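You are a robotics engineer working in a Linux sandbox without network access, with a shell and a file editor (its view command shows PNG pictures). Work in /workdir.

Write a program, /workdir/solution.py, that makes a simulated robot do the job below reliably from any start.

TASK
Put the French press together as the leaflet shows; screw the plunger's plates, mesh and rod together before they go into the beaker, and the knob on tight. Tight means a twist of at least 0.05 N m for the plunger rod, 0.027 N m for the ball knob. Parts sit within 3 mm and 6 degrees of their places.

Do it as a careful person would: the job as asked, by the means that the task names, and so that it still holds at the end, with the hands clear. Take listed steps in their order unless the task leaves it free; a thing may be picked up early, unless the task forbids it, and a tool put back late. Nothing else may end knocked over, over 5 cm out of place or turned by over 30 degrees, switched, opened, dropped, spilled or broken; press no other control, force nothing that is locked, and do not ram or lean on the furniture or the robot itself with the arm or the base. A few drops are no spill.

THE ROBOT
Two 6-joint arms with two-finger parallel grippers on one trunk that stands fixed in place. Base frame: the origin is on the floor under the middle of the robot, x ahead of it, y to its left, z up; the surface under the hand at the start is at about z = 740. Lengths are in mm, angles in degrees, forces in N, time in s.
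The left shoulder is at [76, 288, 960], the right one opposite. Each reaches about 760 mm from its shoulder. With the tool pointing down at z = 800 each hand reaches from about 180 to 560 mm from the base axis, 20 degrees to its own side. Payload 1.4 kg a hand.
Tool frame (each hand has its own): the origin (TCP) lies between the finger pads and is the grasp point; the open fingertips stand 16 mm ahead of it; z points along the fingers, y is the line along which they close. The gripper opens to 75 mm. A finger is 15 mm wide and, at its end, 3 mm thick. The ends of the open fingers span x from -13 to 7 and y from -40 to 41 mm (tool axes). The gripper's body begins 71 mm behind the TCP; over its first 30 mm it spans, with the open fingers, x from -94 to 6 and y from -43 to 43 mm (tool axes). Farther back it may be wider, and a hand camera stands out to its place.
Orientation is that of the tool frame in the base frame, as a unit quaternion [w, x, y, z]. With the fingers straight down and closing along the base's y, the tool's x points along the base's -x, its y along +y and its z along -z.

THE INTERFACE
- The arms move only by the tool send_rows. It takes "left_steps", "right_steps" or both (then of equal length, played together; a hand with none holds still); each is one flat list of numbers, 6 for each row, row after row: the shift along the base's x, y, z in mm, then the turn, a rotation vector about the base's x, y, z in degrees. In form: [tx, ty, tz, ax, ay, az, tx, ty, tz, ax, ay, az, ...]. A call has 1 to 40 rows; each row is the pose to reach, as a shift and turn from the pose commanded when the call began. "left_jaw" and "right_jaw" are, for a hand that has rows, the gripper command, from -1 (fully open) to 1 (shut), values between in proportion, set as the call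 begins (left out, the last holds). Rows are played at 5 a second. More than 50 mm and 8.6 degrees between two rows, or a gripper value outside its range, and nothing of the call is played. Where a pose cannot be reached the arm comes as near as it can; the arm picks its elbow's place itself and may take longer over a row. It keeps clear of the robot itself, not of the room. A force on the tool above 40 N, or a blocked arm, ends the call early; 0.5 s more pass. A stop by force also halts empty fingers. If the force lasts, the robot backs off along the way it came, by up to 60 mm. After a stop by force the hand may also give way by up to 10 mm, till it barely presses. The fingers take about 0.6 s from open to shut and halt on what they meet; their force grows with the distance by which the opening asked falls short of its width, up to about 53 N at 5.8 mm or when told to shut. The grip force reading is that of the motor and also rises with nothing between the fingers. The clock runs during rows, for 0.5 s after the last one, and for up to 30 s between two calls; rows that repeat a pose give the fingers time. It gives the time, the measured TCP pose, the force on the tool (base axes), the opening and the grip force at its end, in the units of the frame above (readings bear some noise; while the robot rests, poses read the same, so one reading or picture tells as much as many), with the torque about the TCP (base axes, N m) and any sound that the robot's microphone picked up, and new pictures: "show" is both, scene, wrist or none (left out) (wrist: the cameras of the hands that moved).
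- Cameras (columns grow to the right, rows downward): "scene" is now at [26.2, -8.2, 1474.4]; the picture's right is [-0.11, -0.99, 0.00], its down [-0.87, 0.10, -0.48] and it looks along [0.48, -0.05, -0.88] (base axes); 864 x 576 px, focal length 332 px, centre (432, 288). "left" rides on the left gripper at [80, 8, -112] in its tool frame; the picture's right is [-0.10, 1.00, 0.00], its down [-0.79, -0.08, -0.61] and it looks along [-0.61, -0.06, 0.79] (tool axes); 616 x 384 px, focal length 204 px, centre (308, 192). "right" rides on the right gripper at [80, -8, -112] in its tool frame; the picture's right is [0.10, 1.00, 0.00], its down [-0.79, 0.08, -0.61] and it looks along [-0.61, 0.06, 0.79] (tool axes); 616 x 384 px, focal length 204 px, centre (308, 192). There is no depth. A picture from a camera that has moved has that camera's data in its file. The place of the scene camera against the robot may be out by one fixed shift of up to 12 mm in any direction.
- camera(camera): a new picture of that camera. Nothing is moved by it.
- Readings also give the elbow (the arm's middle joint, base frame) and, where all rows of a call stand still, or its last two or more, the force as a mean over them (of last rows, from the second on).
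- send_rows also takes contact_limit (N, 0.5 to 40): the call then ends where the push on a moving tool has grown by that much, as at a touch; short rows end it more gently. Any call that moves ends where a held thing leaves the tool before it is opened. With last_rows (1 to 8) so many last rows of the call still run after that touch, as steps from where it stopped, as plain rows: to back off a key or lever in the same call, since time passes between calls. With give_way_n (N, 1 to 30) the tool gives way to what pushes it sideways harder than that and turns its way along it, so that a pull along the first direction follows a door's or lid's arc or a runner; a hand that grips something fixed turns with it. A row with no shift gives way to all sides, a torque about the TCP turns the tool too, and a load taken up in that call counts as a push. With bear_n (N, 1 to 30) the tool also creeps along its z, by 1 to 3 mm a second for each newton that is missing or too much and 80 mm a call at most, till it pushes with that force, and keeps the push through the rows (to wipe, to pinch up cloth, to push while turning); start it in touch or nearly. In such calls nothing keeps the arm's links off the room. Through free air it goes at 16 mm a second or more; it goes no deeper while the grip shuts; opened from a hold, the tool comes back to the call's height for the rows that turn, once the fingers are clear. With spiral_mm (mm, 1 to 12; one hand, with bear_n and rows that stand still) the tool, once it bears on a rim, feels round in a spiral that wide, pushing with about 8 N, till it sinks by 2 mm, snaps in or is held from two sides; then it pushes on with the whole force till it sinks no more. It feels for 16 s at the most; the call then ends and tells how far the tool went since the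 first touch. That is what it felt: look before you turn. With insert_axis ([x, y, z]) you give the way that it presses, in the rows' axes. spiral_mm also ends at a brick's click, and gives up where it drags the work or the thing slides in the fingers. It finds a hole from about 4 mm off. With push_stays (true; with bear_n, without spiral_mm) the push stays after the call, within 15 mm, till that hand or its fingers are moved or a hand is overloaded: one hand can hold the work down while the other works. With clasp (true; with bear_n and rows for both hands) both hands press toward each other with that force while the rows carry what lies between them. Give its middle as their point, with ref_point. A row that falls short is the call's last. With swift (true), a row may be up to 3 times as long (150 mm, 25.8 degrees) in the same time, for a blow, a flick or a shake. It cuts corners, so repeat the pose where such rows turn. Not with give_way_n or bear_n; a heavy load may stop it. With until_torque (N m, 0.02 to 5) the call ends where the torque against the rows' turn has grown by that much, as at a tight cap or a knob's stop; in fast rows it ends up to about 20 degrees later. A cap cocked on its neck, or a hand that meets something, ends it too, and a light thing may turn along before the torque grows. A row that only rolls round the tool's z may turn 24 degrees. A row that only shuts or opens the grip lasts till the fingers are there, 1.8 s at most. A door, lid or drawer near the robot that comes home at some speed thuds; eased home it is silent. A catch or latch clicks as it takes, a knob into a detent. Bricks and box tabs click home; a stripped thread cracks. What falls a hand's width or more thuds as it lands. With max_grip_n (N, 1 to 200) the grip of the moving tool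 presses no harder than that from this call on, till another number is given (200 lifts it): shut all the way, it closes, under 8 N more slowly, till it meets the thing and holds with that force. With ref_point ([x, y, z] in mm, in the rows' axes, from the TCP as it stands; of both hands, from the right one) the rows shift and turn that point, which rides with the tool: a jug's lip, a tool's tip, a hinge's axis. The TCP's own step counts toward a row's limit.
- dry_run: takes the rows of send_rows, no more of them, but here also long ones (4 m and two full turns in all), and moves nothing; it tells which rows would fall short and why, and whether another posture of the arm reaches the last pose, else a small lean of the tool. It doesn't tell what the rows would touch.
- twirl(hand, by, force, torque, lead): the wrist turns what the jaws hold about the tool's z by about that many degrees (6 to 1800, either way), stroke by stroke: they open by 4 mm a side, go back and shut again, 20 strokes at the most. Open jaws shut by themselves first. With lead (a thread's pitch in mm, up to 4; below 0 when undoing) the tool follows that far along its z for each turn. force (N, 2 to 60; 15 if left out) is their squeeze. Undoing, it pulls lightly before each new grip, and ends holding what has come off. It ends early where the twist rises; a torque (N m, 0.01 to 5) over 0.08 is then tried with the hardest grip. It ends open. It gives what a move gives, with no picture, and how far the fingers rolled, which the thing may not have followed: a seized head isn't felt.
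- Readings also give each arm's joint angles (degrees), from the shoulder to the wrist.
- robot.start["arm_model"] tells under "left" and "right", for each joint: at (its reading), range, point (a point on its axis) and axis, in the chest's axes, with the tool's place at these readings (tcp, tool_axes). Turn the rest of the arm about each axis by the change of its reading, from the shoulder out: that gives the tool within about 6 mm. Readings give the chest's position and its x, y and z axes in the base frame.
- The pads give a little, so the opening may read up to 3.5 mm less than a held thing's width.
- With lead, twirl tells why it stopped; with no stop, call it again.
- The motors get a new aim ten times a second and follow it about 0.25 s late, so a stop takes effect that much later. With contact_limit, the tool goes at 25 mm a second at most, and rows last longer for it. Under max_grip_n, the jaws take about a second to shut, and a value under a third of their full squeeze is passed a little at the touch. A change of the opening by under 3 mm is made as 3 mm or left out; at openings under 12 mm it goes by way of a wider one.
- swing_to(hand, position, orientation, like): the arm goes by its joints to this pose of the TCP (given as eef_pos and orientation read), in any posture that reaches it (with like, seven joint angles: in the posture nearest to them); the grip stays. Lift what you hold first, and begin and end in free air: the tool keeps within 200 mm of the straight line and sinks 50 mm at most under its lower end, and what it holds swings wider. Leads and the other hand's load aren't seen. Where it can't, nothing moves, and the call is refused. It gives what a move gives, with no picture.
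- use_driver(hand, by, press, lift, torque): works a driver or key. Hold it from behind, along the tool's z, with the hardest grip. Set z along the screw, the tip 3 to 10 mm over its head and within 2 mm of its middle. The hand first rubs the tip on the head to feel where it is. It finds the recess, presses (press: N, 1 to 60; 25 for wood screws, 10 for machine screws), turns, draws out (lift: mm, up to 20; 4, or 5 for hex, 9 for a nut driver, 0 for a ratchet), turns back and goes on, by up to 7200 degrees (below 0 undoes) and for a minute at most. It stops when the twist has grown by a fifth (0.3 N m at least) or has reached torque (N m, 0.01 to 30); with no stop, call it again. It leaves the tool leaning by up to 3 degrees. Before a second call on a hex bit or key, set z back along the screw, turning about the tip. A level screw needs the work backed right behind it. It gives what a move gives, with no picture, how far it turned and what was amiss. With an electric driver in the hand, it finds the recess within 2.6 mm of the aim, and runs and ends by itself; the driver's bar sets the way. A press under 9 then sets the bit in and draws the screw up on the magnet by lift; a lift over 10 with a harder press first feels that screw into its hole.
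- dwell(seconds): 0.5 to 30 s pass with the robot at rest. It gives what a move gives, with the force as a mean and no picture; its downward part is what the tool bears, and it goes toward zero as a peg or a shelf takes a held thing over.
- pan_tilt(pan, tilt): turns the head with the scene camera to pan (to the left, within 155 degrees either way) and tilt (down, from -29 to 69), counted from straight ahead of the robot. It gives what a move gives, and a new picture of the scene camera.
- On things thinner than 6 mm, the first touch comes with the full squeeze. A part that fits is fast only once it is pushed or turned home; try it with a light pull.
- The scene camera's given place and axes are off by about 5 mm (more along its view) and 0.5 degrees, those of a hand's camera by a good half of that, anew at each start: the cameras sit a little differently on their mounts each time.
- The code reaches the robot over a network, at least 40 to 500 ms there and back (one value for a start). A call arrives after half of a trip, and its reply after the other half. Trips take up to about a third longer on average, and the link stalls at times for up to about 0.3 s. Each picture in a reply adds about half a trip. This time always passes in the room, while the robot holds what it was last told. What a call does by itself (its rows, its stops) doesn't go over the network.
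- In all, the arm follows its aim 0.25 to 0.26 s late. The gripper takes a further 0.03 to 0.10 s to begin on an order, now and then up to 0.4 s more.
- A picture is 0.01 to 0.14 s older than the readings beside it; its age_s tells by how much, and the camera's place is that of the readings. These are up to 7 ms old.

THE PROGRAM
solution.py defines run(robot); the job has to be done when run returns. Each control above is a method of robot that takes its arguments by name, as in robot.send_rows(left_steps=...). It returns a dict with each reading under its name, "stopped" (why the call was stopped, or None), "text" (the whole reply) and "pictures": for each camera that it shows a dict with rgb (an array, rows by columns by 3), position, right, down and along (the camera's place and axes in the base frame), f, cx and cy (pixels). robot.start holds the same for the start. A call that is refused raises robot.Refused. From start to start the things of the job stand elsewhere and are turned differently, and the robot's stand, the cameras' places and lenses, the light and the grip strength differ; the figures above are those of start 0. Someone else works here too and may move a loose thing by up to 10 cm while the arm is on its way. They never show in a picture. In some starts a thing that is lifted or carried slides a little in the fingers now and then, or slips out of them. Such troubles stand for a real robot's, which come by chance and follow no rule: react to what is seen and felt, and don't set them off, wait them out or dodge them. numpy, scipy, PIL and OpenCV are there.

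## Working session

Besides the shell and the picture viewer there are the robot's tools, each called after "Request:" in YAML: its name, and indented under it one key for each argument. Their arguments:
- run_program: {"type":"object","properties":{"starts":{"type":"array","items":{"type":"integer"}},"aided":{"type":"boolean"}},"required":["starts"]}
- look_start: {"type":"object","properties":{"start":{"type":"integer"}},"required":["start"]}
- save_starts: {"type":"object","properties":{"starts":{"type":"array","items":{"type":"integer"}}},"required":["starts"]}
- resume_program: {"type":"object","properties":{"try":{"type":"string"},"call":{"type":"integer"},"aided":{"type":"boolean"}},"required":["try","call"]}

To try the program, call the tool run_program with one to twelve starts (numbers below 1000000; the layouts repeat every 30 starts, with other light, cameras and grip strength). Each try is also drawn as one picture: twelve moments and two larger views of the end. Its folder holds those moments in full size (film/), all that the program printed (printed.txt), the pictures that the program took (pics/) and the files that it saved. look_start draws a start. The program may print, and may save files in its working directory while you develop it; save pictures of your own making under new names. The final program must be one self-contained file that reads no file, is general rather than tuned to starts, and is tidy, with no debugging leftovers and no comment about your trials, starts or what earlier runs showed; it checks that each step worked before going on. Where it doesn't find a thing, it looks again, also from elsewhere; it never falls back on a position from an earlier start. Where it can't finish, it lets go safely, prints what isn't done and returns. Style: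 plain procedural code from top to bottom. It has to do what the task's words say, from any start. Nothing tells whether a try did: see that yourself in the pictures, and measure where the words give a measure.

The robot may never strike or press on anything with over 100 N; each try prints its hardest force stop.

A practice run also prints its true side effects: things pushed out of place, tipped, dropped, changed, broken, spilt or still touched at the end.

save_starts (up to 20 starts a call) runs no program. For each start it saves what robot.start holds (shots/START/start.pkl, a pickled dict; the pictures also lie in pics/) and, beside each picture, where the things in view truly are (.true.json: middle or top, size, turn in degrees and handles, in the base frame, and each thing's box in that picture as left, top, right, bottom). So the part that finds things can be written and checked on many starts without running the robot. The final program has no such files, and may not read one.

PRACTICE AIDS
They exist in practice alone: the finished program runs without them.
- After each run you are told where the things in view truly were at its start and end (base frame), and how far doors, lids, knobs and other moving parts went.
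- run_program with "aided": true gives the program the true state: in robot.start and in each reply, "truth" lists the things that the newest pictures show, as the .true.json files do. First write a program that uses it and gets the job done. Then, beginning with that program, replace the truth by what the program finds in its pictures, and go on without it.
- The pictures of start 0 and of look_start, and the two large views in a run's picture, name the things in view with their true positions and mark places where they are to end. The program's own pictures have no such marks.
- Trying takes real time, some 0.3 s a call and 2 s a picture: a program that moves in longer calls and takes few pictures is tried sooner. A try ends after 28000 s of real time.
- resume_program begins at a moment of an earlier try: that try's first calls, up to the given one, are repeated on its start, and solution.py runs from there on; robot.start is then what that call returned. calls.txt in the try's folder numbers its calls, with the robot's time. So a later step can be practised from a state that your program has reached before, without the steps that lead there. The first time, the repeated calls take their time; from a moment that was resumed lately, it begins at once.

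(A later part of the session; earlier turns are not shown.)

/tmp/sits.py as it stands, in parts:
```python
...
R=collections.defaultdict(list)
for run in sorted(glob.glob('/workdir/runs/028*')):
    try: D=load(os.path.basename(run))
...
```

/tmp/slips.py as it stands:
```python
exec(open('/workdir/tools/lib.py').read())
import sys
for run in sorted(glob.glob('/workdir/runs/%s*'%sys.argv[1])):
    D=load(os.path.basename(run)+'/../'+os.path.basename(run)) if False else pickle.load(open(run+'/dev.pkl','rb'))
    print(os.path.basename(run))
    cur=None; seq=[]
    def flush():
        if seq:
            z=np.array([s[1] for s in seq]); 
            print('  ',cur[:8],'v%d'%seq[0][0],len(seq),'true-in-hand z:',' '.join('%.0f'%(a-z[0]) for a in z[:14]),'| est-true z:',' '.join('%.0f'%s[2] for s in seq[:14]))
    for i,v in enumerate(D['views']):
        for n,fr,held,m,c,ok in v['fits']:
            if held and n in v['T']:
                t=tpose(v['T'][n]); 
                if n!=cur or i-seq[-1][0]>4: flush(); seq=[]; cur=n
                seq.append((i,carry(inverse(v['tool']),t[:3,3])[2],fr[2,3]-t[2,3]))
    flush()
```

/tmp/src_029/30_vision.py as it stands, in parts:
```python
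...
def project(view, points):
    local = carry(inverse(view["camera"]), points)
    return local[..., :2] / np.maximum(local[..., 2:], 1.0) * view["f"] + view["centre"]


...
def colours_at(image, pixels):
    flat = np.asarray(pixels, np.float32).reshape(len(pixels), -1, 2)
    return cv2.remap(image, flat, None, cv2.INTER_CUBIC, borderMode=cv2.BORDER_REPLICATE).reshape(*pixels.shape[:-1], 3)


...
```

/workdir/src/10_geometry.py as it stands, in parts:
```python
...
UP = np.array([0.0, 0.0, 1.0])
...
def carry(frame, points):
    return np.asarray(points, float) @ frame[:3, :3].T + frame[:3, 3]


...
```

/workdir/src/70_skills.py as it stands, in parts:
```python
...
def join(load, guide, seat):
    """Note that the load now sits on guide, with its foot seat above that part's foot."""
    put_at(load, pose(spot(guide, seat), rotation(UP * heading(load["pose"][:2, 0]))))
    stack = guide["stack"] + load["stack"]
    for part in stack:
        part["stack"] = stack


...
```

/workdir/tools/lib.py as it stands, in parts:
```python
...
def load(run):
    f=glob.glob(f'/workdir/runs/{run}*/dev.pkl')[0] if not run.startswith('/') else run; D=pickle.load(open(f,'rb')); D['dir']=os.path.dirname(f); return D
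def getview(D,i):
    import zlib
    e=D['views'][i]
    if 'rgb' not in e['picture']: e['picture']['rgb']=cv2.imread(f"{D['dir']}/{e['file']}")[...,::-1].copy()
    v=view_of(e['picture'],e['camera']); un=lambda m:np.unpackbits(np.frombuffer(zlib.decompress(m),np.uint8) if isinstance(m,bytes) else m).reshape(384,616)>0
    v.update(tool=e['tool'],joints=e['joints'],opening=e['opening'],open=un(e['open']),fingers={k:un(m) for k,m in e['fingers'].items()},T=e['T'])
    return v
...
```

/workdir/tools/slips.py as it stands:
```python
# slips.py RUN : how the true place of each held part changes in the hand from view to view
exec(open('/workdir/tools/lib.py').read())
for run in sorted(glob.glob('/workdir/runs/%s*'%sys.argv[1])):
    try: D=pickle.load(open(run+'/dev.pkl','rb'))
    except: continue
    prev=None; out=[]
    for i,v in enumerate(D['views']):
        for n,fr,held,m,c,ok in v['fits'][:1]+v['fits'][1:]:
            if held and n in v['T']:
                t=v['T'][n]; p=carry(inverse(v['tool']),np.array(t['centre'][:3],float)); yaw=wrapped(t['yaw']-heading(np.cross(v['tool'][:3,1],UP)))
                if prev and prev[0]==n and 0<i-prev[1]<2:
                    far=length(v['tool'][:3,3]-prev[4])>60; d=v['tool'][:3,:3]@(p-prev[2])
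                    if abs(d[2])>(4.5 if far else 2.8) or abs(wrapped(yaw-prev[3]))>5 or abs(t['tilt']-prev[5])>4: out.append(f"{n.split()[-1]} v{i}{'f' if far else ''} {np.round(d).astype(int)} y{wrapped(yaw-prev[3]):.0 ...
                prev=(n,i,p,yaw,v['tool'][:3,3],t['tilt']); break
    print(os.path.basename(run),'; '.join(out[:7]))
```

Request:
run_program:
  starts: [90,91,92,93,94,95,96,97,98,99,100,101]
  aided: true

```text
start 90: the program ran to its end; ended at 1305 s after 574 calls; force stops 0; side effects: none; picture: runs/031_start90/film.png
truly, at the start (base frame, mm): copper frame middle [453.0, -30.0, 789.0], turned 11.0 degrees; glass beaker middle [469.0, -290.0, 806.0], turned -84.0 degrees; bottom plate middle [330.0, 288.0, 759.0], turned -91.0 degrees; mesh disc middle [420.0, 286.0, 757.0], turned -91.0 degrees; spring plate middle [418.0, 196.0, 759.0], turned -91.0 degrees; strainer collar middle [459.0, -194.0, 756.0], turned -84.0 degrees; copper lid middle [374.0, -300.0, 757.0], turned -84.0 degrees; plunger rod middle [328.0, 199.0, 821.0], turned -91.0 degrees; ball knob middle [363.0, -205.0, 757.0], turned -84.0 degrees; blue tray middle [374.0, 242.0, 752.0], turned -91.0 degrees; teal tray middle [416.0, -247.0, 747.0], turned -84.0 degrees; leaflet middle [709.0, -2.0, 873.0], turned -108.0 degrees
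truly, at the end (base frame, mm): copper frame middle [319.0, -13.0, 789.0], turned 22.0 degrees; glass beaker middle [299.0, -21.0, 812.0], turned -40.0 degrees; mesh disc middle [298.0, -22.0, 765.0], turned -164.0 degrees; spring plate middle [298.0, -22.0, 769.0], turned -121.0 degrees; strainer collar middle [298.0, -22.0, 871.0], turned -54.0 degrees; copper lid middle [298.0, -22.0, 890.0], turned -24.0 degrees; plunger rod middle [298.0, -22.0, 849.0], turned -164.0 degrees; ball knob middle [298.0, -22.0, 930.0], turned -148.0 degrees; red napkin middle [361.0, -576.0, 756.0], its own corners [[326.0, -549.0, 741.0], [373.0, -497.0, 752.0], [459.0, -544.0, 766.0], [299.0, -671.0, 741.0]], 32% lying open; blue tray middle [374.0, 243.0, 752.0], turned -91.0 degrees; teal tray middle [416.0, -247.0, 747.0], turned -84.0 degrees
The French press is together.

start 91: the program ran to its end; ended at 1261 s after 613 calls; force stops 0; side effects: none; picture: runs/031_start91/film.png
truly, at the start (base frame, mm): copper frame middle [441.0, -111.0, 789.0], turned -139.0 degrees; glass beaker middle [427.0, -406.0, 806.0], turned -99.0 degrees; bottom plate middle [355.0, 190.0, 759.0], turned -90.0 degrees; mesh disc middle [445.0, 190.0, 757.0], turned -90.0 degrees; spring plate middle [445.0, 100.0, 759.0], turned -90.0 degrees; strainer collar middle [443.0, -311.0, 756.0], turned -99.0 degrees; copper lid middle [333.0, -391.0, 757.0], turned -99.0 degrees; plunger rod middle [355.0, 100.0, 821.0], turned -90.0 degrees; ball knob middle [348.0, -296.0, 757.0], turned -99.0 degrees; teal tray middle [388.0, -351.0, 747.0], turned -99.0 degrees; blue tray middle [400.0, 145.0, 752.0], turned -90.0 degrees; leaflet middle [688.0, -106.0, 873.0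], turned -104.0 degrees
truly, at the end (base frame, mm): copper frame middle [291.0, -41.0, 789.0], turned -117.0 degrees; glass beaker middle [300.0, -23.0, 812.0], turned -39.0 degrees; mesh disc middle [299.0, -24.0, 765.0], turned -99.0 degrees; spring plate middle [300.0, -23.0, 769.0], turned -112.0 degrees; strainer collar middle [300.0, -24.0, 871.0], turned -43.0 degrees; copper lid middle [299.0, -24.0, 890.0], turned 15.0 degrees; plunger rod middle [300.0, -24.0, 849.0], turned -156.0 degrees; ball knob middle [300.0, -24.0, 930.0], turned -149.0 degrees; teal tray middle [388.0, -351.0, 747.0], turned -99.0 degrees; red napkin middle [361.0, -676.0, 756.0], its own corners [[326.0, -649.0, 741.0], [373.0, -597.0, 752.0], [459.0, -645.0, 766.0], [299.0, -772.0, 741.0]], 32% lying open; blue tray middle [399.0, 145.0, 752.0], turned -90.0 degrees
The French press is together.

start 92: the program ran to its end; ended at 1428 s after 652 calls; force stops 0; side effects: none; picture: runs/031_start92/film.png
truly, at the start (base frame, mm): copper frame middle [546.0, -38.0, 789.0], turned 54.0 degrees; glass beaker middle [494.0, -337.0, 806.0], turned -83.0 degrees; bottom plate middle [455.0, 240.0, 759.0], turned -90.0 degrees; mesh disc middle [545.0, 240.0, 757.0], turned -90.0 degrees; spring plate middle [545.0, 150.0, 759.0], turned -90.0 degrees; strainer collar middle [483.0, -242.0, 756.0], turned -83.0 degrees; copper lid middle [399.0, -349.0, 757.0], turned -83.0 degrees; plunger rod middle [455.0, 150.0, 821.0], turned -90.0 degrees; ball knob middle [388.0, -254.0, 757.0], turned -83.0 degrees; teal tray middle [441.0, -296.0, 747.0], turned -83.0 degrees; blue tray middle [500.0, 195.0, 752.0], turned -90.0 degrees
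truly, at the end (base frame, mm): copper frame middle [362.0, -9.0, 789.0], turned 76.0 degrees; glass beaker middle [356.0, -29.0, 812.0], turned -42.0 degrees; bottom plate middle [355.0, -30.0, 769.0], turned -111.0 degrees; mesh disc middle [355.0, -30.0, 765.0], turned -127.0 degrees; spring plate middle [355.0, -30.0, 769.0], turned -47.0 degrees; strainer collar middle [355.0, -29.0, 871.0], turned -49.0 degrees; copper lid middle [355.0, -29.0, 890.0], turned -8.0 degrees; plunger rod middle [355.0, -30.0, 849.0], turned -119.0 degrees; ball knob middle [355.0, -30.0, 930.0], turned -88.0 degrees; red napkin middle [461.0, -626.0, 756.0], its own corners [[426.0, -599.0, 741.0], [473.0, -547.0, 752.0], [559.0, -595.0, 766.0], [399.0, -722.0, 741.0]], 32% lying open; teal tray middle [441.0, -296.0, 747.0], turned -83.0 degrees; blue tray middle [500.0, 195.0, 752.0], turned -90.0 degrees
The French press is together.

start 93: the program ran to its end; ended at 1255 s after 601 calls; force stops 0; side effects: none; picture: runs/031_start93/film.png
truly, at the start (base frame, mm): copper frame middle [407.0, -31.0, 789.0], turned 70.0 degrees; glass beaker middle [486.0, -291.0, 806.0], turned -93.0 degrees; bottom plate middle [355.0, 290.0, 759.0], turned -90.0 degrees; mesh disc middle [445.0, 290.0, 757.0], turned -90.0 degrees; spring plate middle [445.0, 200.0, 759.0], turned -90.0 degrees; strainer collar middle [492.0, -195.0, 756.0], turned -93.0 degrees; copper lid middle [390.0, -285.0, 757.0], turned -93.0 degrees; plunger rod middle [355.0, 200.0, 821.0], turned -90.0 degrees; ball knob middle [396.0, -190.0, 757.0], turned -93.0 degrees; teal tray middle [441.0, -240.0, 747.0], turned -93.0 degrees; blue tray middle [400.0, 245.0, 752.0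], turned -90.0 degrees
truly, at the end (base frame, mm): copper frame middle [304.0, -4.0, 789.0], turned 79.0 degrees; glass beaker middle [299.0, -25.0, 812.0], turned -50.0 degrees; bottom plate middle [299.0, -25.0, 769.0], turned -120.0 degrees; mesh disc middle [299.0, -26.0, 765.0], turned -136.0 degrees; spring plate middle [299.0, -25.0, 769.0], turned -79.0 degrees; strainer collar middle [299.0, -26.0, 871.0], turned -49.0 degrees; copper lid middle [298.0, -25.0, 890.0], turned -14.0 degrees; plunger rod middle [299.0, -25.0, 849.0], turned -123.0 degrees; ball knob middle [299.0, -25.0, 930.0], turned -159.0 degrees; red napkin middle [361.0, -576.0, 756.0], its own corners [[326.0, -549.0, 741.0], [373.0, -497.0, 752.0], [459.0, -544.0, 766.0], [299.0, -671.0, 741.0]], 32% lying open; blue tray middle [400.0, 246.0, 752.0], turned -90.0 degrees; teal tray middle [441.0, -240.0, 747.0], turned -93.0 degrees
The French press is together.

start 94: the program ran to its end; ended at 1491 s after 658 calls; force stops 0; side effects: none; picture: runs/031_start94/film.png
truly, at the start (base frame, mm): copper frame middle [570.0, 16.0, 789.0], turned -14.0 degrees; glass beaker middle [576.0, -262.0, 806.0], turned -98.0 degrees; bottom plate middle [432.0, 341.0, 759.0], turned -90.0 degrees; mesh disc middle [522.0, 342.0, 757.0], turned -90.0 degrees; spring plate middle [522.0, 252.0, 759.0], turned -90.0 degrees; strainer collar middle [590.0, -167.0, 756.0], turned -98.0 degrees; copper lid middle [481.0, -248.0, 757.0], turned -98.0 degrees; plunger rod middle [432.0, 251.0, 821.0], turned -90.0 degrees; ball knob middle [495.0, -153.0, 757.0], turned -98.0 degrees; red napkin middle [461.0, -526.0, 756.0], its own corners [[426.0, -499.0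, 741.0], [473.0, -447.0, 752.0], [559.0, -495.0, 766.0], [399.0, -622.0, 741.0]], 32% lying open; blue tray middle [477.0, 296.0, 752.0], turned -90.0 degrees; teal tray middle [536.0, -207.0, 747.0], turned -98.0 degrees
truly, at the end (base frame, mm): copper frame middle [369.0, -24.0, 789.0], turned -21.0 degrees; glass beaker middle [348.0, -17.0, 812.0], turned -64.0 degrees; bottom plate middle [348.0, -17.0, 769.0], turned -124.0 degrees; mesh disc middle [347.0, -17.0, 765.0], turned -138.0 degrees; spring plate middle [347.0, -17.0, 769.0], turned -56.0 degrees; strainer collar middle [347.0, -16.0, 871.0], turned -54.0 degrees; copper lid middle [347.0, -17.0, 890.0], turned 6.0 degrees; plunger rod middle [348.0, -17.0, 849.0], turned -130.0 degrees; ball knob middle [348.0, -17.0, 930.0], turned -170.0 degrees; red napkin middle [461.0, -526.0, 756.0], its own corners [[426.0, -499.0, 741.0], [473.0, -447.0, 752.0], [559.0, -495.0, 766.0], [399.0, -622.0, 741.0]], 32% lying open; blue tray middle [477.0, 297.0, 752.0], turned -90.0 degrees; teal tray middle [536.0, -207.0, 747.0], turned -98.0 degrees
The French press is together.

start 95: the program ran to its end; ended at 1047 s after 530 calls; force stops 0; side effects: none; picture: runs/031_start95/film.png
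truly, at the start (base frame, mm): copper frame middle [497.0, -15.0, 789.0], turned 102.0 degrees; glass beaker middle [469.0, -375.0, 806.0], turned -126.0 degrees; bottom plate middle [405.0, 240.0, 759.0], turned -90.0 degrees; mesh disc middle [495.0, 240.0, 757.0], turned -90.0 degrees; spring plate middle [495.0, 150.0, 759.0], turned -90.0 degrees; strainer collar middle [525.0, -297.0, 756.0], turned -126.0 degrees; copper lid middle [391.0, -319.0, 757.0], turned -126.0 degrees; plunger rod middle [405.0, 150.0, 821.0], turned -90.0 degrees; ball knob middle [447.0, -241.0, 757.0], turned -126.0 degrees; red napkin middle [411.0, -626.0, 756.0], its own corners [[376.0, -599.0, 741.0], [423.0, -547.0, 752.0], [509.0, -595.0, 766.0], [349.0, -722.0, 741.0]], 32% lying open; teal tray middle [458.0, -308.0, 747.0], turned -126.0 degrees; blue tray middle [450.0, 195.0, 752.0], turned -90.0 degrees
truly, at the end (base frame, mm): copper frame middle [247.0, -2.0, 789.0], turned 108.0 degrees; glass beaker middle [252.0, -22.0, 812.0], turned -87.0 degrees; bottom plate middle [316.0, -32.0, 755.0], turned -22.0 degrees; mesh disc middle [317.0, -33.0, 751.0], turned -21.0 degrees; spring plate middle [315.0, -33.0, 755.0], turned 33.0 degrees; strainer collar middle [313.0, -31.0, 770.0], turned -107.0 degrees; copper lid middle [391.0, -319.0, 757.0], turned -126.0 degrees; plunger rod middle [316.0, -32.0, 835.0], turned -25.0 degrees; ball knob middle [447.0, -241.0, 757.0], turned -126.0 degrees; red napkin middle [411.0, -626.0, 756.0], its own corners [[376.0, -599.0, 741.0], [423.0, -547.0, 752.0], [509.0, -595.0, 766.0], [349.0, -722.0, 741.0]], 32% lying open; teal tray middle [458.0, -308.0, 747.0], turned -126.0 degrees; blue tray middle [450.0,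 195.0, 752.0], turned -90.0 degrees
the collar doesn't sit in the beaker
the right hand can't get at [245. -27. 740.]
the right hand can't get at [245. -27. 740.]
the right hand can't get at [245. -27. 740.]
Not done: the collar in the beaker; the lid on the collar; the knob on the rod; screwing the knob tight

start 96: the program ran to its end; ended at 1424 s after 609 calls; force stops 0; side effects: none; picture: runs/031_start96/film.png
truly, at the start (base frame, mm): copper frame middle [488.0, -72.0, 789.0], turned 160.0 degrees; glass beaker middle [497.0, -309.0, 806.0], turned -96.0 degrees; bottom plate middle [420.0, 292.0, 759.0], turned -91.0 degrees; mesh disc middle [510.0, 290.0, 757.0], turned -91.0 degrees; spring plate middle [508.0, 200.0, 759.0], turned -91.0 degrees; strainer collar middle [507.0, -213.0, 756.0], turned -96.0 degrees; copper lid middle [402.0, -299.0, 757.0], turned -96.0 degrees; plunger rod middle [418.0, 202.0, 821.0], turned -91.0 degrees; ball knob middle [411.0, -204.0, 757.0], turned -96.0 degrees; teal tray middle [454.0, -256.0, 747.0], turned -96.0 degrees; blue tray middle [464.0, 246.0, 752.0], turned -91.0 degrees
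truly, at the end (base frame, mm): copper frame middle [282.0, -29.0, 789.0], turned -176.0 degrees; glass beaker middle [303.0, -28.0, 812.0], turned -53.0 degrees; bottom plate middle [303.0, -29.0, 769.0], turned -106.0 degrees; mesh disc middle [302.0, -30.0, 765.0], turned -123.0 degrees; spring plate middle [303.0, -29.0, 769.0], turned -50.0 degrees; strainer collar middle [302.0, -28.0, 871.0], turned -46.0 degrees; copper lid middle [302.0, -28.0, 890.0], turned -5.0 degrees; plunger rod middle [303.0, -29.0, 849.0], turned -115.0 degrees; ball knob middle [303.0, -29.0, 930.0], turned -160.0 degrees; red napkin middle [411.0, -576.0, 756.0], its own corners [[376.0, -549.0, 741.0], [423.0, -497.0, 752.0], [509.0, -544.0, 766.0], [349.0, -671.0, 741.0]], 32% lying open; teal tray middle [454.0, -256.0, 747.0], turned -96.0 degrees; blue tray middle [463.0, 246.0, 752.0], turned -91.0 degrees
The French press is together.

start 97: the program ran to its end; ended at 774 s after 393 calls; force stops 0; side effects: none; picture: runs/031_start97/film.png
truly, at the start (base frame, mm): copper frame middle [477.0, -114.0, 789.0], turned 63.0 degrees; glass beaker middle [450.0, -407.0, 806.0], turned -102.0 degrees; bottom plate middle [405.0, 190.0, 759.0], turned -90.0 degrees; mesh disc middle [495.0, 190.0, 757.0], turned -90.0 degrees; spring plate middle [495.0, 100.0, 759.0], turned -90.0 degrees; strainer collar middle [471.0, -313.0, 756.0], turned -102.0 degrees; copper lid middle [357.0, -386.0, 757.0], turned -102.0 degrees; plunger rod middle [405.0, 100.0, 821.0], turned -90.0 degrees; ball knob middle [377.0, -292.0, 757.0], turned -102.0 degrees; teal tray middle [414.0, -349.0, 747.0], turned -102.0 degrees; blue tray middle [450.0, 145.0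, 752.0], turned -90.0 degrees
truly, at the end (base frame, mm): copper frame middle [302.0, -4.0, 789.0], turned 92.0 degrees; glass beaker middle [303.0, -25.0, 812.0], turned -33.0 degrees; bottom plate middle [309.0, 290.0, 766.0], turned 82.0 degrees; mesh disc middle [313.0, 289.0, 767.0], turned 63.0 degrees; spring plate middle [309.0, 290.0, 765.0], turned 69.0 degrees; strainer collar middle [471.0, -313.0, 756.0], turned -102.0 degrees; copper lid middle [357.0, -386.0, 757.0], turned -102.0 degrees; plunger rod middle [234.0, 314.0, 747.0], turned 85.0 degrees; ball knob middle [377.0, -292.0, 757.0], turned -102.0 degrees; teal tray middle [414.0, -349.0, 747.0], turned -102.0 degrees; red napkin middle [411.0, -676.0, 756.0], its own corners [[376.0, -649.0, 741.0], [423.0, -597.0, 752.0], [509.0, -644.0, 766.0], [349.0, -771.0, 741.0]], 32% lying open; blue tray middle [431.0, 176.0, 752.0], turned -94.0 degrees
the left hand can't get at [305. -25. 771.]
the left hand can't get at [305. -25. 771.]
the left hand can't get at [305. -25. 771.]
the left hand can't get at [305. -25. 771.]
Not done: the plunger in the beaker; the collar in the beaker; the lid on the collar; the knob on the rod; screwing the knob tight

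start 98: the program ran to its end; ended at 1470 s after 698 calls; force stops 0; side effects: none; picture: runs/031_start98/film.png
truly, at the start (base frame, mm): copper frame middle [512.0, -45.0, 789.0], turned -53.0 degrees; glass beaker middle [510.0, -365.0, 806.0], turned -112.0 degrees; bottom plate middle [459.0, 239.0, 759.0], turned -91.0 degrees; mesh disc middle [549.0, 237.0, 757.0], turned -91.0 degrees; spring plate middle [547.0, 147.0, 759.0], turned -91.0 degrees; strainer collar middle [546.0, -276.0, 756.0], turned -112.0 degrees; copper lid middle [421.0, -329.0, 757.0], turned -112.0 degrees; plunger rod middle [457.0, 149.0, 821.0], turned -91.0 degrees; ball knob middle [457.0, -240.0, 757.0], turned -112.0 degrees; red napkin middle [461.0, -626.0, 756.0], its own corners [[426.0, -599.0, 741.0], [473.0, -547.0, 752.0], [559.0, -594.0, 766.0], [399.0, -721.0, 741.0]], 32% lying open; teal tray middle [483.0, -303.0, 747.0], turned -112.0 degrees; blue tray middle [503.0, 193.0, 752.0], turned -91.0 degrees
truly, at the end (base frame, mm): copper frame middle [354.0, -40.0, 789.0], turned -46.0 degrees; glass beaker middle [339.0, -25.0, 812.0], turned -66.0 degrees; bottom plate middle [339.0, -25.0, 769.0], turned -96.0 degrees; mesh disc middle [338.0, -26.0, 765.0], turned -97.0 degrees; spring plate middle [338.0, -26.0, 769.0], turned -29.0 degrees; strainer collar middle [338.0, -25.0, 871.0], turned -74.0 degrees; copper lid middle [338.0, -25.0, 890.0], turned -68.0 degrees; plunger rod middle [339.0, -25.0, 849.0], turned -109.0 degrees; ball knob middle [339.0, -25.0, 930.0], turned -175.0 degrees; red napkin middle [461.0, -626.0, 756.0], its own corners [[426.0, -599.0, 741.0], [473.0, -547.0, 752.0], [559.0, -594.0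, 766.0], [399.0, -721.0, 741.0]], 32% lying open; teal tray middle [483.0, -303.0, 747.0], turned -112.0 degrees; blue tray middle [503.0, 193.0, 752.0], turned -91.0 degrees
the rod doesn't meet its thread
The French press is together.

start 99: the program ran to its end; ended at 1365 s after 633 calls; force stops 0; side effects: none; picture: runs/031_start99/film.png
truly, at the start (base frame, mm): copper frame middle [513.0, -117.0, 789.0], turned -140.0 degrees; glass beaker middle [435.0, -425.0, 806.0], turned -121.0 degrees; bottom plate middle [412.0, 187.0, 759.0], turned -87.0 degrees; mesh disc middle [502.0, 191.0, 757.0], turned -87.0 degrees; spring plate middle [506.0, 101.0, 759.0], turned -87.0 degrees; strainer collar middle [484.0, -342.0, 756.0], turned -121.0 degrees; copper lid middle [353.0, -375.0, 757.0], turned -121.0 degrees; plunger rod middle [416.0, 97.0, 821.0], turned -87.0 degrees; ball knob middle [402.0, -293.0, 757.0], turned -121.0 degrees; teal tray middle [418.0, -359.0, 747.0], turned -121.0 degrees; blue tray middle [459.0, 144.0, 752.0], turned -87.0 degrees
truly, at the end (base frame, mm): copper frame middle [290.0, -41.0, 789.0], turned -119.0 degrees; glass beaker middle [300.0, -22.0, 812.0], turned -59.0 degrees; mesh disc middle [300.0, -23.0, 765.0], turned -26.0 degrees; spring plate middle [300.0, -24.0, 769.0], turned -47.0 degrees; strainer collar middle [299.0, -23.0, 871.0], turned -51.0 degrees; copper lid middle [299.0, -23.0, 890.0], turned 7.0 degrees; plunger rod middle [300.0, -24.0, 849.0], turned -109.0 degrees; ball knob middle [300.0, -24.0, 930.0], turned -165.0 degrees; teal tray middle [418.0, -359.0, 747.0], turned -121.0 degrees; red napkin middle [411.0, -676.0, 756.0], its own corners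 [[376.0, -649.0, 741.0], [423.0, -597.0, 752.0], [509.0, -645.0, 766.0], [349.0, -772.0, 741.0]], 32% lying open; blue tray middle [458.0, 144.0, 752.0], turned -88.0 degrees
The French press is together.

start 100: the program ran to its end; ended at 1438 s after 639 calls; force stops 0; side effects: none; picture: runs/031_start100/film.png
truly, at the start (base frame, mm): copper frame middle [477.0, -21.0, 789.0], turned 158.0 degrees; glass beaker middle [506.0, -283.0, 806.0], turned -87.0 degrees; bottom plate middle [392.0, 286.0, 759.0], turned -87.0 degrees; mesh disc middle [482.0, 292.0, 757.0], turned -87.0 degrees; spring plate middle [488.0, 202.0, 759.0], turned -87.0 degrees; strainer collar middle [500.0, -187.0, 756.0], turned -87.0 degrees; copper lid middle [410.0, -289.0, 757.0], turned -87.0 degrees; plunger rod middle [398.0, 196.0, 821.0], turned -87.0 degrees; ball knob middle [404.0, -193.0, 757.0], turned -87.0 degrees; red napkin middle [411.0, -576.0, 756.0], its own corners [[376.0, -549.0, 741.0], [423.0, -497.0, 752.0], [509.0, -544.0, 766.0], [349.0, -671.0, 741.0]], 32% lying open; teal tray middle [455.0, -238.0, 747.0], turned -87.0 degrees; blue tray middle [440.0, 244.0, 752.0], turned -87.0 degrees
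truly, at the end (base frame, mm): copper frame middle [285.0, -25.0, 789.0], turned 175.0 degrees; glass beaker middle [305.0, -27.0, 812.0], turned -45.0 degrees; mesh disc middle [306.0, -28.0, 765.0], turned -173.0 degrees; spring plate middle [305.0, -29.0, 769.0], turned -119.0 degrees; strainer collar middle [305.0, -28.0, 871.0], turned -59.0 degrees; copper lid middle [306.0, -28.0, 890.0], turned -39.0 degrees; plunger rod middle [306.0, -29.0, 849.0], turned -165.0 degrees; ball knob middle [306.0, -29.0, 930.0], turned -150.0 degrees; red napkin middle [411.0, -576.0, 756.0], its own corners [[376.0, -549.0, 741.0], [423.0, -497.0, 752.0], [509.0, -544.0, 766.0], [349.0, -671.0, 741.0]], 32% lying open; blue tray middle [439.0, 244.0, 752.0], turned -87.0 degrees; teal tray middle [455.0, -238.0, 747.0], turned -87.0 degrees
The French press is together.

start 101: the program ran to its end; ended at 1340 s after 685 calls; force stops 0; side effects: none; picture: runs/031_start101/film.png
truly, at the start (base frame, mm): copper frame middle [606.0, -9.0, 789.0], turned -118.0 degrees; glass beaker middle [598.0, -303.0, 806.0], turned -90.0 degrees; bottom plate middle [492.0, 288.0, 759.0], turned -88.0 degrees; mesh disc middle [582.0, 291.0, 757.0], turned -88.0 degrees; spring plate middle [585.0, 201.0, 759.0], turned -88.0 degrees; strainer collar middle [598.0, -207.0, 756.0], turned -90.0 degrees; copper lid middle [502.0, -303.0, 757.0], turned -90.0 degrees; plunger rod middle [495.0, 198.0, 821.0], turned -88.0 degrees; ball knob middle [502.0, -207.0, 757.0], turned -90.0 degrees; blue tray middle [538.0, 245.0, 752.0], turned -88.0 degrees; red napkin middle [511.0, -576.0, 756.0], its own corners [[476.0, -549.0, 741.0], [523.0, -497.0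, 752.0], [609.0, -545.0, 766.0], [449.0, -672.0, 741.0]], 32% lying open; teal tray middle [550.0, -255.0, 747.0], turned -90.0 degrees
truly, at the end (base frame, mm): copper frame middle [367.0, -28.0, 789.0], turned -154.0 degrees; glass beaker middle [385.0, -18.0, 812.0], turned -53.0 degrees; mesh disc middle [385.0, -19.0, 765.0], turned -48.0 degrees; spring plate middle [385.0, -20.0, 769.0], turned -39.0 degrees; strainer collar middle [385.0, -19.0, 871.0], turned -72.0 degrees; copper lid middle [385.0, -20.0, 890.0], turned -69.0 degrees; plunger rod middle [385.0, -20.0, 849.0], turned -116.0 degrees; ball knob middle [385.0, -20.0, 930.0], turned -164.0 degrees; red napkin middle [511.0, -576.0, 756.0], its own corners [[476.0, -549.0, 741.0], [523.0, -497.0, 752.0], [609.0, -545.0, 766.0], [449.0, -672.0, 741.0]], 32% lying open; teal tray middle [550.0, -255.0, 747.0], turned -90.0 degrees; blue tray middle [538.0, 245.0, 752.0], turned -88.0 degrees
The French press is together.
```

```bash
cd /workdir; tools/T 031; grep -n "SCREW_ROD" -A45 runs/031_start95/log.txt | cut -c1-190
```

```text
100: S-fra | R 14>0>-3>-7 S-rod rod:2 | K 32>15r13>15r4>15r4
101: S-bea spr:2 | R 16>-1r12>-6r6>-9r9 S-col col:2 | K -26>-48r15>-47r4>-48r4
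90: | R 18>5>2>-1 | K 34>17r13>17r4>16r4
91: | R 15>0>-5>-8 | K 23>6r12>6r4>7r4
92: S-fra | R 16>-4>-6r4>-7r5 | K 46>30r13>30r4>31r3
93: | R 16>2r13>-1r4>-2r6 | K -21>-36r13>-36r4>-36r4
94: | R 16>2r12>-3r6>-6r4 | K -22>-40r13>-40r4>-40r4
95: S-fra spr:2 | R 17>-1>-5r8>-7r4 S-rod rod:3 !seat_collar !seat_collar !seat_collar !seat_collar 
96: | R 6>-5r11>-6r4>-8r4 S-rod | K -26>-45r14>-45r4>-45r4
97: spr:2 | R 16>-1r14>-5r8>-7r4 S-rod !sink_plunger !sink_plunger !sink_plunger !sink_plunger S-rod 
98: mes:2 !set_rod rod:2 | R 5>-3r7>-9r6>-11r4 | K -53>-66F>-67r4>-66r4
99: | R 13>-1r13>-7r8>-9r4 rod:2 | K -40>-56r13>-56r4>-56r3
180:[353 778] SCREW_ROD  r-b -7 k-r -139 | 378 244 762 t0 y13 | 447 -241 744 t0 y-126
181-[353 778] best_stance pitch 18 twist 0
182-[354 780]   v95 stand rod [379.6 248.5 762. ] m 0.76 147  y -177 dz 0.6 | 378 244 762 t0 y13
183-[355 782]   v96 stand rod [379.9 248.6 762. ] m 0.74 153  y -177 dz 0.6 | 378 244 762 t0 y13
184-[361 789]   v97 stand rod [380.2 248.2 762. ] m 0.72 162  y -141 dz -0.6 | 378 244 762 t0 y13
185-[362 792]   v98 held rod [380.2 247.7 762. ] m 0.82 120  in [ 36.6  -0.9 107.5] [-20.4   0.2] lean 0.0 op 4.6 | 378 243 762 t0 y13
186-[364 796]   v99 held rod [376.8 247.8 792.8] m 0.74 119  in [ 36.6  -1.1 107.6] [-20.4   0.4] lean 0.7 op 4.6 | 375 244 792 t1 y13
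187-[364 796] take rod  
188-[364 796] best_stance pitch 21 twist 0
189-[365 800]   v100 SLIDE rod [ 36.6  -1.1 107.6] [ 45.5  -1.3 130.9] [-20.4   0.4]
190-[365 800]   v100 held rod [330.  -64.7 887.1] m 0.73 116  in [ 44.5  -1.1 130.4] [-20.1   0.3] lean 6.5 op 4.6 | 324 -63 887 t6 y-32
191-[365 800]   v100 stand frame [297.3 -28.5 740. ] m 0.5 89  y 124 dz -0.5 | 298 -33 737 t4 y125
192-[367 803]   v101 held rod [304.  -32.1 895.7] m 0.69 117  in [ 44.5  -1.3 130.3] [-20.    0.4] lean 3.0 op 4.6 | 301 -35 896 t2 y-32
193-[367 803]   v101 stand frame [297.3 -31.  740. ] m 0.31 212  y 124 dz -1.2 | 287 -22 722 t22 y124
194-[373 810]   v102 held rod [297.3 -32.  897.3] m 0.72 116  in [ 44.4  -1.3 130.3] [-20.    0.4] lean 0.2 op 4.6 | 297 -38 897 t1 y-32
195-[373 810]   v102 stand frame [296.2 -26.6 740. ] m 0.34 214  y 124 dz -0.3 | 285 -22 720 t24 y123
196-[378 816]   v103 held rod [295.9 -27.4 898.7] m 0.72 117  in [ 44.4  -1.2 130.4] [-20.    0.3] lean 0.3 op 4.6 | 295 -34 899 t1 y-32
197-[378 816]   v103 stand frame [299.1 -30.2 740. ] m 0.34 218  y 124 dz 0.5 | 284 -21 719 t25 y123
198-[382 820]   v104 held rod [299.6 -31.4 898.5] m 0.77 116  in [ 44.4  -1.2 130.3] [-20.    0.3] lean 0.1 op 4.6 | 298 -38 899 t1 y-33
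199-[382 820]   v104 stand frame [299.  -27.3 740. ] m 0.29 207  y 124 dz -0.8 | 285 -22 721 t23 y123
200-[387 826]   v105 held rod [299.5 -28.7 899.8] m 0.73 116  in [ 44.4  -1.2 130.4] [-20.    0.3] lean 0.2 op 4.6 | 298 -35 900 t1 y-33
201-[387 826]   v105 stand frame [300.9 -25.4 740. ] m 0.32 210  y 124 dz -0.9 | 285 -22 720 t24 y123
202-[398 840] feel_down frame 118.56 
203-[399 840]   v106 held rod [303.6 -29.8 876.3] m 0.73 117  in [ 44.3  -1.3 130.3] [-20.    0.4] lean 0.7 op 4.6 | 302 -35 877 t1 y-33
204-[399 840]   v106 stand frame [300.6 -28.7 740. ] m 0.3 224  y 124 dz -1.1 | 283 -20 718 t27 y123
205-[401 843]   v107 held rod [300.  -25.9 882.5] m 0.75 117  in [ 44.3  -1.3 130.3] [-19.9   0.4] lean 0.2 op 4.6 | 299 -31 883 t1 y-33
206-[401 843]   v107 stand frame [298.9 -25.7 740. ] m 0.35 221  y 124 dz -0.5 | 282 -19 717 t28 y123
207-[405 848]   v108 held rod [298.3 -26.8 881.6] m 0.76 117  in [ 44.3  -1.3 130.3] [-19.9   0.3] lean 0.2 op 4.6 | 298 -32 882 t1 y-33
208-[405 848]   v108 stand frame [301.2 -28.7 740. ] m 0.3 227  y 124 dz 0.4 | 282 -19 717 t28 y122
209-[408 851]   v109 held rod [301.4 -29.9 880.9] m 0.73 117  in [ 44.3  -1.3 130.3] [-19.9   0.4] lean 0.2 op 4.6 | 301 -35 881 t1 y-33
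210-[408 851]   v109 stand frame [298.9 -26.1 740. ] m 0.32 222  y 124 dz 0.2 | 283 -20 718 t26 y123
211-[413 857]   v110 held rod [298.7 -26.3 881.9] m 0.73 117  in [ 44.3  -1.2 130.4] [-19.9   0.3] lean 0.4 op 4.6 | 298 -32 882 t1 y-33
212-[413 857]   v110 stand frame [298.9 -25.9 740. ] m 0.34 223  y 124 dz -0.7 | 282 -19 717 t28 y122
213-[419 866] feel_down frame 118.27 
214-[420 866]   v111 held rod [303.7 -32.5 876.1] m 0.74 117  in [ 44.3  -1.2 130.3] [-20.    0.3] lean 1.9 op 4.6 | 301 -36 876 t1 y-33
215-[420 866]   v111 stand frame [296.7 -29.  740. ] m 0.31 222  y 124 dz -0.0 | 283 -21 719 t25 y122
216-[422 868]   v112 held rod [296.2 -22.3 877.6] m 0.75 117  in [ 44.3  -1.3 130.3] [-19.9   0.4] lean 0.2 op 4.6 | 295 -28 878 t1 y-33
217-[422 868]   v112 stand frame [299.1 -29.8 740. ] m 0.32 232  y 124 dz 1.0 | 280 -17 715 t31 y122
218-[425 872]   v113 held rod [299.6 -30.3 881.5] m 0.75 117  in [ 44.3  -1.2 130.3] [-19.9   0.3] lean 0.2 op 4.6 | 299 -36 881 t1 y-33
219-[425 872]   v113 stand frame [297.6 -26.9 740. ] m 0.31 218  y 124 dz 0.6 | 280 -17 715 t31 y122
220-[430 878]   v114 held rod [296.8 -27.8 880.9] m 0.74 117  in [ 44.2  -1.2 130.3] [-19.9   0.3] lean 0.7 op 4.6 | 297 -34 881 t2 y-33
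221-[430 878]   v114 stand frame [294.5 -29.1 740. ] m 0.35 229  y 124 dz 0.8 | 280 -17 715 t31 y122
222-[435 884]   v115 held rod [293.8 -30.1 879.9] m 0.75 117  in [ 44.3  -1.2 130.3] [-19.9   0.3] lean 0.7 op 4.6 | 294 -36 880 t2 y-34
223-[435 884]   v115 stand frame [297.8 -27.7 740. ] m 0.33 225  y 124 dz 0.5 | 280 -17 715 t31 y122
224-[440 889]   v116 held rod [297.8 -27.6 879.3] m 0.74 117  in [ 44.3  -1.2 130.3] [-19.9   0.3] lean 0.7 op 4.6 | 297 -34 879 t2 y-34
225-[440 889]   v116 stand frame [299.2 -29.7 740. ] m 0.32 229  y 124 dz -0.9 | 280 -17 715 t31 y122
```

```bash
cd /workdir && grep -n "SCREW_ROD" -B8 -A30 runs/031_start97/log.txt | cut -c1-230
```

```text
179-[351 703] grip_at rod spring plate  r-b -1 k-r -132 | 407 211 762 t0 y30 | 377 -292 744 t0 y-102
180-[353 709]    >> send_rows stopped in row 8 (left hand): the torque grew by the amount asked; the commanded pose is now the measured one ['stopped in row 8 (left hand): the torque grew by the amount asked; the commanded pose is
181-[354 711] tighten rod spring plate True r-b -5 k-r -124 | 406 210 762 t0 y22 | 377 -292 744 t0 y-102
182-[355 712]   v96 stand spring plate [401.1 209.4 756. ] m 0.97 69  y -65 dz -0.9 | 405 211 756 t0 y79
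183-[358 716] grip_at rod spring plate  r-b -5 k-r -124 | 406 210 762 t0 y22 | 377 -292 744 t0 y-102
184-[360 720]    >> send_rows stopped in row 4 (left hand): the torque grew by the amount asked; the commanded pose is now the measured one ['stopped in row 4 (left hand): the torque grew by the amount asked; the commanded pose is
185-[361 722] tighten rod spring plate True r-b -7 k-r -122 | 407 210 762 t0 y20 | 377 -292 744 t0 y-102
186-[364 732]   v97 stand spring plate [404.7 205.9 756. ] m 0.91 73  y -65 dz 0.1 | 407 210 756 t0 y78
187:[364 732] SCREW_ROD  r-b -7 k-r -122 | 407 210 762 t0 y20 | 377 -292 744 t0 y-102
188-[364 732] best_stance pitch 12 twist 0
189-[365 734]   v98 stand rod [404.7 205.6 762. ] m 0.78 154  y -30 dz -0.6 | 407 210 762 t0 y20
190-[366 736]   v99 stand rod [404.5 206.8 762. ] m 0.74 159  y -30 dz -0.4 | 407 210 762 t0 y20
191-[369 739]   v100 stand rod [404.1 206.1 762. ] m 0.76 170  y -30 dz -0.8 | 407 210 762 t0 y20
192-[370 741]   v101 held rod [404.1 207.4 762. ] m 0.8 124  in [ 23.6   0.3 109.6] [-13.6   0.1] lean 0.1 op 4.8 | 407 211 762 t0 y20
193-[372 744]   v102 SLIDE rod [ 23.6   0.3 109.6] [ 29.1   0.3 131.9] [-13.6   0.1]
194-[372 744]   v102 held rod [403.6 207.5 769.7] m 0.76 120  in [ 26.8   0.4 131.1] [-12.6   0. ] lean 0.2 op 4.8 | 411 210 763 t2 y19
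195-[372 744] take rod  
196-[372 744] !!! sink_plunger Mishap("the left hand can't get at [305. -25. 771.]") 
197-[375 748] RECOVER False 
198-[375 748] take rod  
199-[375 748] !!! sink_plunger Mishap("the left hand can't get at [305. -25. 771.]") 
200-[378 752] RECOVER False 
201-[378 752] take rod  
202-[378 752] !!! sink_plunger Mishap("the left hand can't get at [305. -25. 771.]") 
203-[381 756] RECOVER False 
204-[381 756] take rod  
205-[381 756] !!! sink_plunger Mishap("the left hand can't get at [305. -25. 771.]") 
206-[384 760] RECOVER False 
207-[384 760] best_stance pitch 13 twist 0
208-[385 762]   v103 SLIDE rod [ 26.8   0.4 131.1] [ 27.5   0.4 134. ] [-12.6   0. ]
209-[385 762]   v103 held rod [309.5 283.7 776.2] m 0.33 118 NO! in [ 27.5   0.4 134. ] [-12.6   0. ] lean 2.2 op 4.8 | 323 286 773 t10 y27
210-[392 771] let_go  
211-[392 771]   v104 stand rod [295.2 289.2 758. ] m 0.36 146 NO! y -19 dz -2.0 | 234 314 719 t104 y85
212-[392 771] put_down False 
213-[393 774] real 1088.55 cpu 104.96
```

```bash
cd /workdir && grep -h "SLIDE" runs/031_*/log.txt runs/029_*/log.txt runs/028_*/log.txt | cut -c1-150; for s in 96 100; do grep -n "SLIDE rod" -B4 -A8 runs/031_start$s/log.txt | cut -c1-170; done; python3 tools/slips.py 031 | sed 's/[a-z]* v[0-9]*f* \[[^]]*\] y[-0-9]* t[0-9]>[5-7];*//g; s/[a-z]* v[0-9]*f* \[[^]]*\] y[-0-9]* t[5-7]>[01];*//g'
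```

```text
[71 193]   v27 SLIDE frame [13.5 33.6 91.4] [19.  32.2 95.2] [-15.4  -0.1]
[330 778]   v95 SLIDE rod [ 20.9  -0.6 110. ] [ 21.4  -0.6 112.5] [-11.8   0.1]
[86 206]   v34 SLIDE beaker [ 32.5  -1.8 109.6] [ 36.9  -0.8 111.2] [-19.2  -0.4]
[459 846]   v116 SLIDE collar [ 3.9  0.5 29.9] [ 7.   0.4 33.6] [-21.1  -0.1]
[68 185]   v26 SLIDE frame [24.4 32.3 89.2] [26.9 34.4 89. ] [-19.5  -1.4]
[70 190]   v27 SLIDE frame [13.  34.6 92.5] [  6.1  35.6 107. ] [-6.4 -1.3]
[365 800]   v100 SLIDE rod [ 36.6  -1.1 107.6] [ 45.5  -1.3 130.9] [-20.4   0.4]
[356 814]   v99 SLIDE rod [ 25.7   0.1 109.4] [ 26.4   0.1 111.8] [-14.9  -0.1]
[372 744]   v102 SLIDE rod [ 23.6   0.3 109.6] [ 29.1   0.3 131.9] [-13.6   0.1]
[385 762]   v103 SLIDE rod [ 26.8   0.4 131.1] [ 27.5   0.4 134. ] [-12.6   0. ]
[130 300]   v46 SLIDE mesh [-6.  -0.1  6.1] [-6.2 -0.1 15. ] [7.6 0.1]
[64 154]   v26 SLIDE frame [17.8 33.5 88.9] [20.2 35.3 88.6] [-16.7  -1.5]
[67 168]   v26 SLIDE frame [  7.8 -32.9  92.1] [  9.9 -35.   91.7] [-10.5   1.6]
[108 248]   v40 SLIDE beaker [ 10.4  -0.2 118.9] [ 12.6   0.8 126.7] [-6.4 -0.4]
[66 158]   v26 SLIDE frame [ 11.3 -32.7  90.1] [ 13.2 -34.6  90. ] [-13.3   1.7]
[362 751]   v99 SLIDE rod [ 25.3   0.9 110.2] [ 25.9   0.9 112.6] [-14.2  -0.3]
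[182 318]   v63 SLIDE rod [ -1.3  -0.1 126.3] [ -1.3  -0.1 133.8] [-0.3  0.1]
[342 684]   v98 SLIDE rod [ 31.6   0.4 109.4] [ 32.4   0.4 111.8] [-17.2  -0.1]
[71 203]   v29 SLIDE frame [11.3 31.9 90. ] [15.3 33.4 89.6] [-14.7  -1.2]
[93 241]   v37 SLIDE beaker [  5.2  -0.4 119.2] [  7.3   0.7 126.3] [-3.5 -0.3]
[131 298]   v46 SLIDE mesh [-2.6 -0.5  5.6] [-2.5 -0.5  6.8] [-5.7 -0.3]
[67 181]   v26 SLIDE frame [ -2.4 -33.2  92.3] [ -0.1 -35.3  92.4] [-4.7  1.8]
183-[353 806] take rod  
184-[353 806] best_stance pitch 15 twist 0
185-[354 812]   v98 held rod [326.2 -46.8 912.4] m 0.85 123  in [ 25.7   0.1 109.4] [-14.9  -0.1] lean 5.1 op 4.8 | 325 -42 911 t5 y-16
186-[354 812]   v98 stand frame [300.5 -27.5 740. ] m 0.64 212  y -174 dz -1.3 | 305 -28 740 t0 y-175
187:[356 814]   v99 SLIDE rod [ 25.7   0.1 109.4] [ 26.4   0.1 111.8] [-14.9  -0.1]
188-[356 814]   v99 held rod [302.1 -24.5 892.6] m 0.86 123  in [ 25.4   0.1 110.9] [-14.6  -0.1] lean 2.0 op 4.8 | 304 -22 893 t2 y-16
189-[356 814]   v99 stand frame [300.9 -28.1 740. ] m 0.66 265  y -174 dz -1.4 | 305 -28 740 t0 y-175
190-[362 822]   v100 held rod [299.  -27.9 899.3] m 0.85 123  in [ 25.5   0.1 110.6] [-14.7  -0.1] lean 0.8 op 4.8 | 301 -27 899 t1 y-16
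191-[362 822]   v100 stand frame [301.  -27.9 740. ] m 0.63 265  y -174 dz -1.5 | 305 -28 740 t0 y-175
192-[365 826]   v101 held rod [299.8 -27.4 898.6] m 0.83 123  in [ 25.5   0.1 110.6] [-14.7  -0.1] lean 0.7 op 4.8 | 301 -28 899 t1 y-17
193-[365 826]   v101 stand frame [302.  -27.2 740. ] m 0.68 267  y -174 dz -1.6 | 305 -28 740 t0 y-175
194-[367 828]   v102 held rod [300.5 -27.1 898. ] m 0.83 123  in [ 25.5   0.1 110.6] [-14.7  -0.1] lean 0.6 op 4.8 | 301 -28 898 t1 y-17
195-[367 828]   v102 stand frame [302.4 -27.1 740. ] m 0.66 263  y -173 dz -1.3 | 305 -28 740 t0 y-175
170-[327 770] take rod  
171-[327 770] best_stance pitch 12 twist 0
172-[328 776]   v94 held rod [329.6 -57.  917.8] m 0.73 126  in [ 20.9  -0.6 110. ] [-11.8   0.1] lean 5.6 op 4.7 | 325 -45 916 t6 y-73
173-[328 776]   v94 stand frame [311.4 -42.1 740. ] m 0.36 278  y 173 dz 1.1 | 306 -26 740 t0 y177
174:[330 778]   v95 SLIDE rod [ 20.9  -0.6 110. ] [ 21.4  -0.6 112.5] [-11.8   0.1]
175-[330 778]   v95 held rod [313.1 -42.8 902.6] m 0.72 124  in [ 20.4  -0.8 112.2] [-11.3   0.2] lean 0.6 op 4.7 | 313 -36 905 t0 y-73
176-[330 778]   v95 stand frame [312.3 -39.6 740. ] m 0.4 260  y 173 dz -1.4 | 306 -26 740 t0 y177
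177-[335 784]   v96 held rod [313.4 -40.7 898.8] m 0.71 125  in [ 20.2  -0.8 112.4] [-11.3   0.2] lean 0.2 op 4.7 | 313 -35 901 t0 y-73
178-[335 784]   v96 stand frame [310.9 -40.4 740. ] m 0.41 260  y 173 dz 0.3 | 306 -26 740 t0 y177
179-[338 788]   v97 held rod [312.3 -41.1 897.9] m 0.73 124  in [ 20.2  -0.9 112.3] [-11.3   0.2] lean 0.1 op 4.7 | 312 -35 900 t0 y-73
180-[338 788]   v97 stand frame [310.3 -37.  740. ] m 0.44 263  y 173 dz 0.7 | 306 -26 740 t0 y177
181-[343 794]   v98 held rod [311.2 -37.1 899.4] m 0.72 124  in [ 20.3  -0.8 112.2] [-11.3   0.2] lean 0.0 op 4.7 | 310 -32 901 t0 y-73
182-[343 794]   v98 stand frame [307.9 -35.5 740. ] m 0.41 264  y 173 dz 0.8 | 306 -26 740 t0 y177
031_start100 frame v27f [ 1 -2 -6] y-2 t2>3;  
031_start101  collar v116f [ -2  -1 -10] y-4 t1>3;   knob v140f [ 0  0 -3] y-1 t1>8; knob v141 [ 0  0 -1] y-0 t8>2
031_start90      
031_start91 
031_start92    
031_start93    
031_start94 plate v59 [0 0 0] y12 t1>1;  
031_start95 frame v27f [  1  -2 -13] y1 t4>2; 
031_start96 
031_start97   rod v102 [  5  -1 -27] y-1 t0>2; rod v103f [ 9 -3  0] y-4 t2>10
031_start98  
031_start99      
```

```bash
cd /workdir && sed -i "s#runs/028\*#runs/0[23][891]*#" /tmp/sits.py && (python3 /tmp/sits.py | grep -E "^(beaker|plunger|rod)" | sed 's/np.float64//g' &  cat > /tmp/rodtop.py <<'E'
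exec(open('/workdir/tools/lib.py').read())
def top2(view, frame):
    heights = np.arange(160.0, 112, -0.5)
    shade = colours_at(view["image"], project(view, carry(frame, heights[:, None] * UP))).mean(1)
    dark = np.flatnonzero(shade < 0.55 * shade[0])
    return heights[dark[0]] if len(dark) and shade[0] > 70 else None
for run in sorted(glob.glob('/workdir/runs/0[23][91]_*')):
    try: D=load(os.path.basename(run))
    except Exception: continue
    out=[]; last=-5; k=0
    for i,e in enumerate(D['views']):
        f=[x for x in e['fits'] if x[2] and x[0]=='plunger rod']
        if f:
            k=k+1 if i==last+1 else 0; last=i
            if k==0: out.append('|')
            if k<5:
                t=top2(getview(D,i),f[0][1]); out.append('--' if t is None else f"{t-155:.0f}")
    print(os.path.basename(run)[-3:],' '.join(out))
E
python3 /tmp/rodtop.py; wait)
```

```text
t25 
t66 | 0 0 0 2 0 | 0 0 -- -- --
t67 | 0 0 1 0 0 | 0 0 0 -- 0
t68 | 1 1 1 2 1 | -0 -1 -1 -2 -2
t70 | 1 2 2 1 1 | 0 0 -2 -2 -2
t73 | 1 1 1 1 1 | 0 0 0 -- --
t74 | 0 1 2 0 0 | 0 0 -- -- --
t75 | 2 1 2 1 1 | 0 -0 -- -- --
t77 | 2 2 2 2 2 | 0 -0 -- -2 --
t79 | 3 2 2 2 2 | 2 2 1 1 2
t80 | 1 1 1 1 1 | 0 0 -2 -0 -0
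t81 | -0 -2 -0 -1 -1 | -- -- -- -- -1
t84 | 2 2 2 2 2 | -0 -0 -2 -- --
100 | 1 2 2 1 2 | 0 0 -- 0 0
101 | 1 1 2 1 1 | 0 -0 -0 0 -0
t90 | 1 1 1 1 0 | 0 0 -2 -1 -1
t91 | -2 -2 -2 -2 -2 | -1 -1 -2 -2 -2
t92 | 1 1 1 0 1 | -1 -2 -1 -1 -1
t93 | 0 2 1 0 0 | 0 -1 -2 -2 -2
t94 | 2 2 2 2 2 | 0 0 -2 -2 -2
t95 | 0 1 1 1 1 | 0 0 0 0 0
t96 | 2 1 2 2 2 | 0 0 -2 -0 -1
t97 | -0 -1 -1 -1 -1 | 0 -1 0
t98 | 0 1 0 1 1 | -2 -2 -1 -1 -0
t99 | 3 2 2 3 2 | 2 0 1 2 1
beaker absent [0.41, 0.38, 0.42, 0.31, 0.43, 0.36, 0.32, 0.43, 0.4, 0.41, 0.37, 0.29, 0.47, 0.28, 0.36, 0.46, 0.36, 0.34, 0.31, 0.39, 0.31, 0.43, 0.31, 0.41, 0.31, 0.38, 0.31, 0.31, 0.38, 0.35, 0.43, 0.36, 0.4, 0.39, 0.33] present [0.63, 0.5, 0.5, 0.63, 0.58, 0.58, 0.54, 0.54, 0.62, 0.54, 0.6, 0.5, 0.58, 0.35, 0.45, 0.64, 0.63, 0.53, 0.53, 0.56, 0.54, 0.57, 0.49, 0.62, 0.41, 0.51, 0.58, 0.47, 0.45, 0.5, 0.6, 0.53, 0.56, 0.63, 0.62]
plunger absent [0.3, 0.25, 0.21, 0.25, 0.2, 0.21, 0.2, 0.35, 0.31, 0.26, 0.17, 0.19, 0.28, 0.22, 0.21, 0.26, 0.3, 0.21, 0.35, 0.33, 0.18, 0.34, 0.27, 0.24, 0.26, 0.17, 0.29, 0.24, 0.17, 0.18, 0.34, 0.22, 0.31, 0.31] present [0.53, 0.5, 0.44, 0.63, 0.36, 0.47, 0.39, 0.48, 0.51, 0.73, 0.47, 0.43, 0.4, 0.55, 0.48, 0.6, 0.45, 0.47, 0.43, 0.38, 0.52, 0.55, 0.49, 0.41, 0.43, 0.4, 0.46, 0.53, 0.43, 0.67, 0.29, 0.36, 0.47, 0.5]
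rod absent [0.48, 0.46, 0.41, 0.29, 0.43, 0.3, 0.52, 0.45, 0.3, 0.5, 0.45, 0.35, 0.49, 0.4, 0.39, 0.55, 0.43, 0.34, 0.36, 0.54, 0.66, 0.39, 0.45, 0.27, 0.54, 0.44, 0.34, 0.42, 0.4, 0.46, 0.58, 0.46, 0.61, 0.45, 0.54] present [0.76, 0.75, 0.69, 0.77, 0.69, 0.7, 0.67, 0.82, 0.6, 0.89, 0.77, 0.55, 0.62, 0.72, 0.83, 0.67, 0.64, 0.67, 0.8, 0.63, 0.8, 0.58, 0.77, 0.63, 0.85, 0.81, 0.57, 0.7, 0.8, 0.78, 0.74, 0.81, 0.62, 0.66, 0.66]
```

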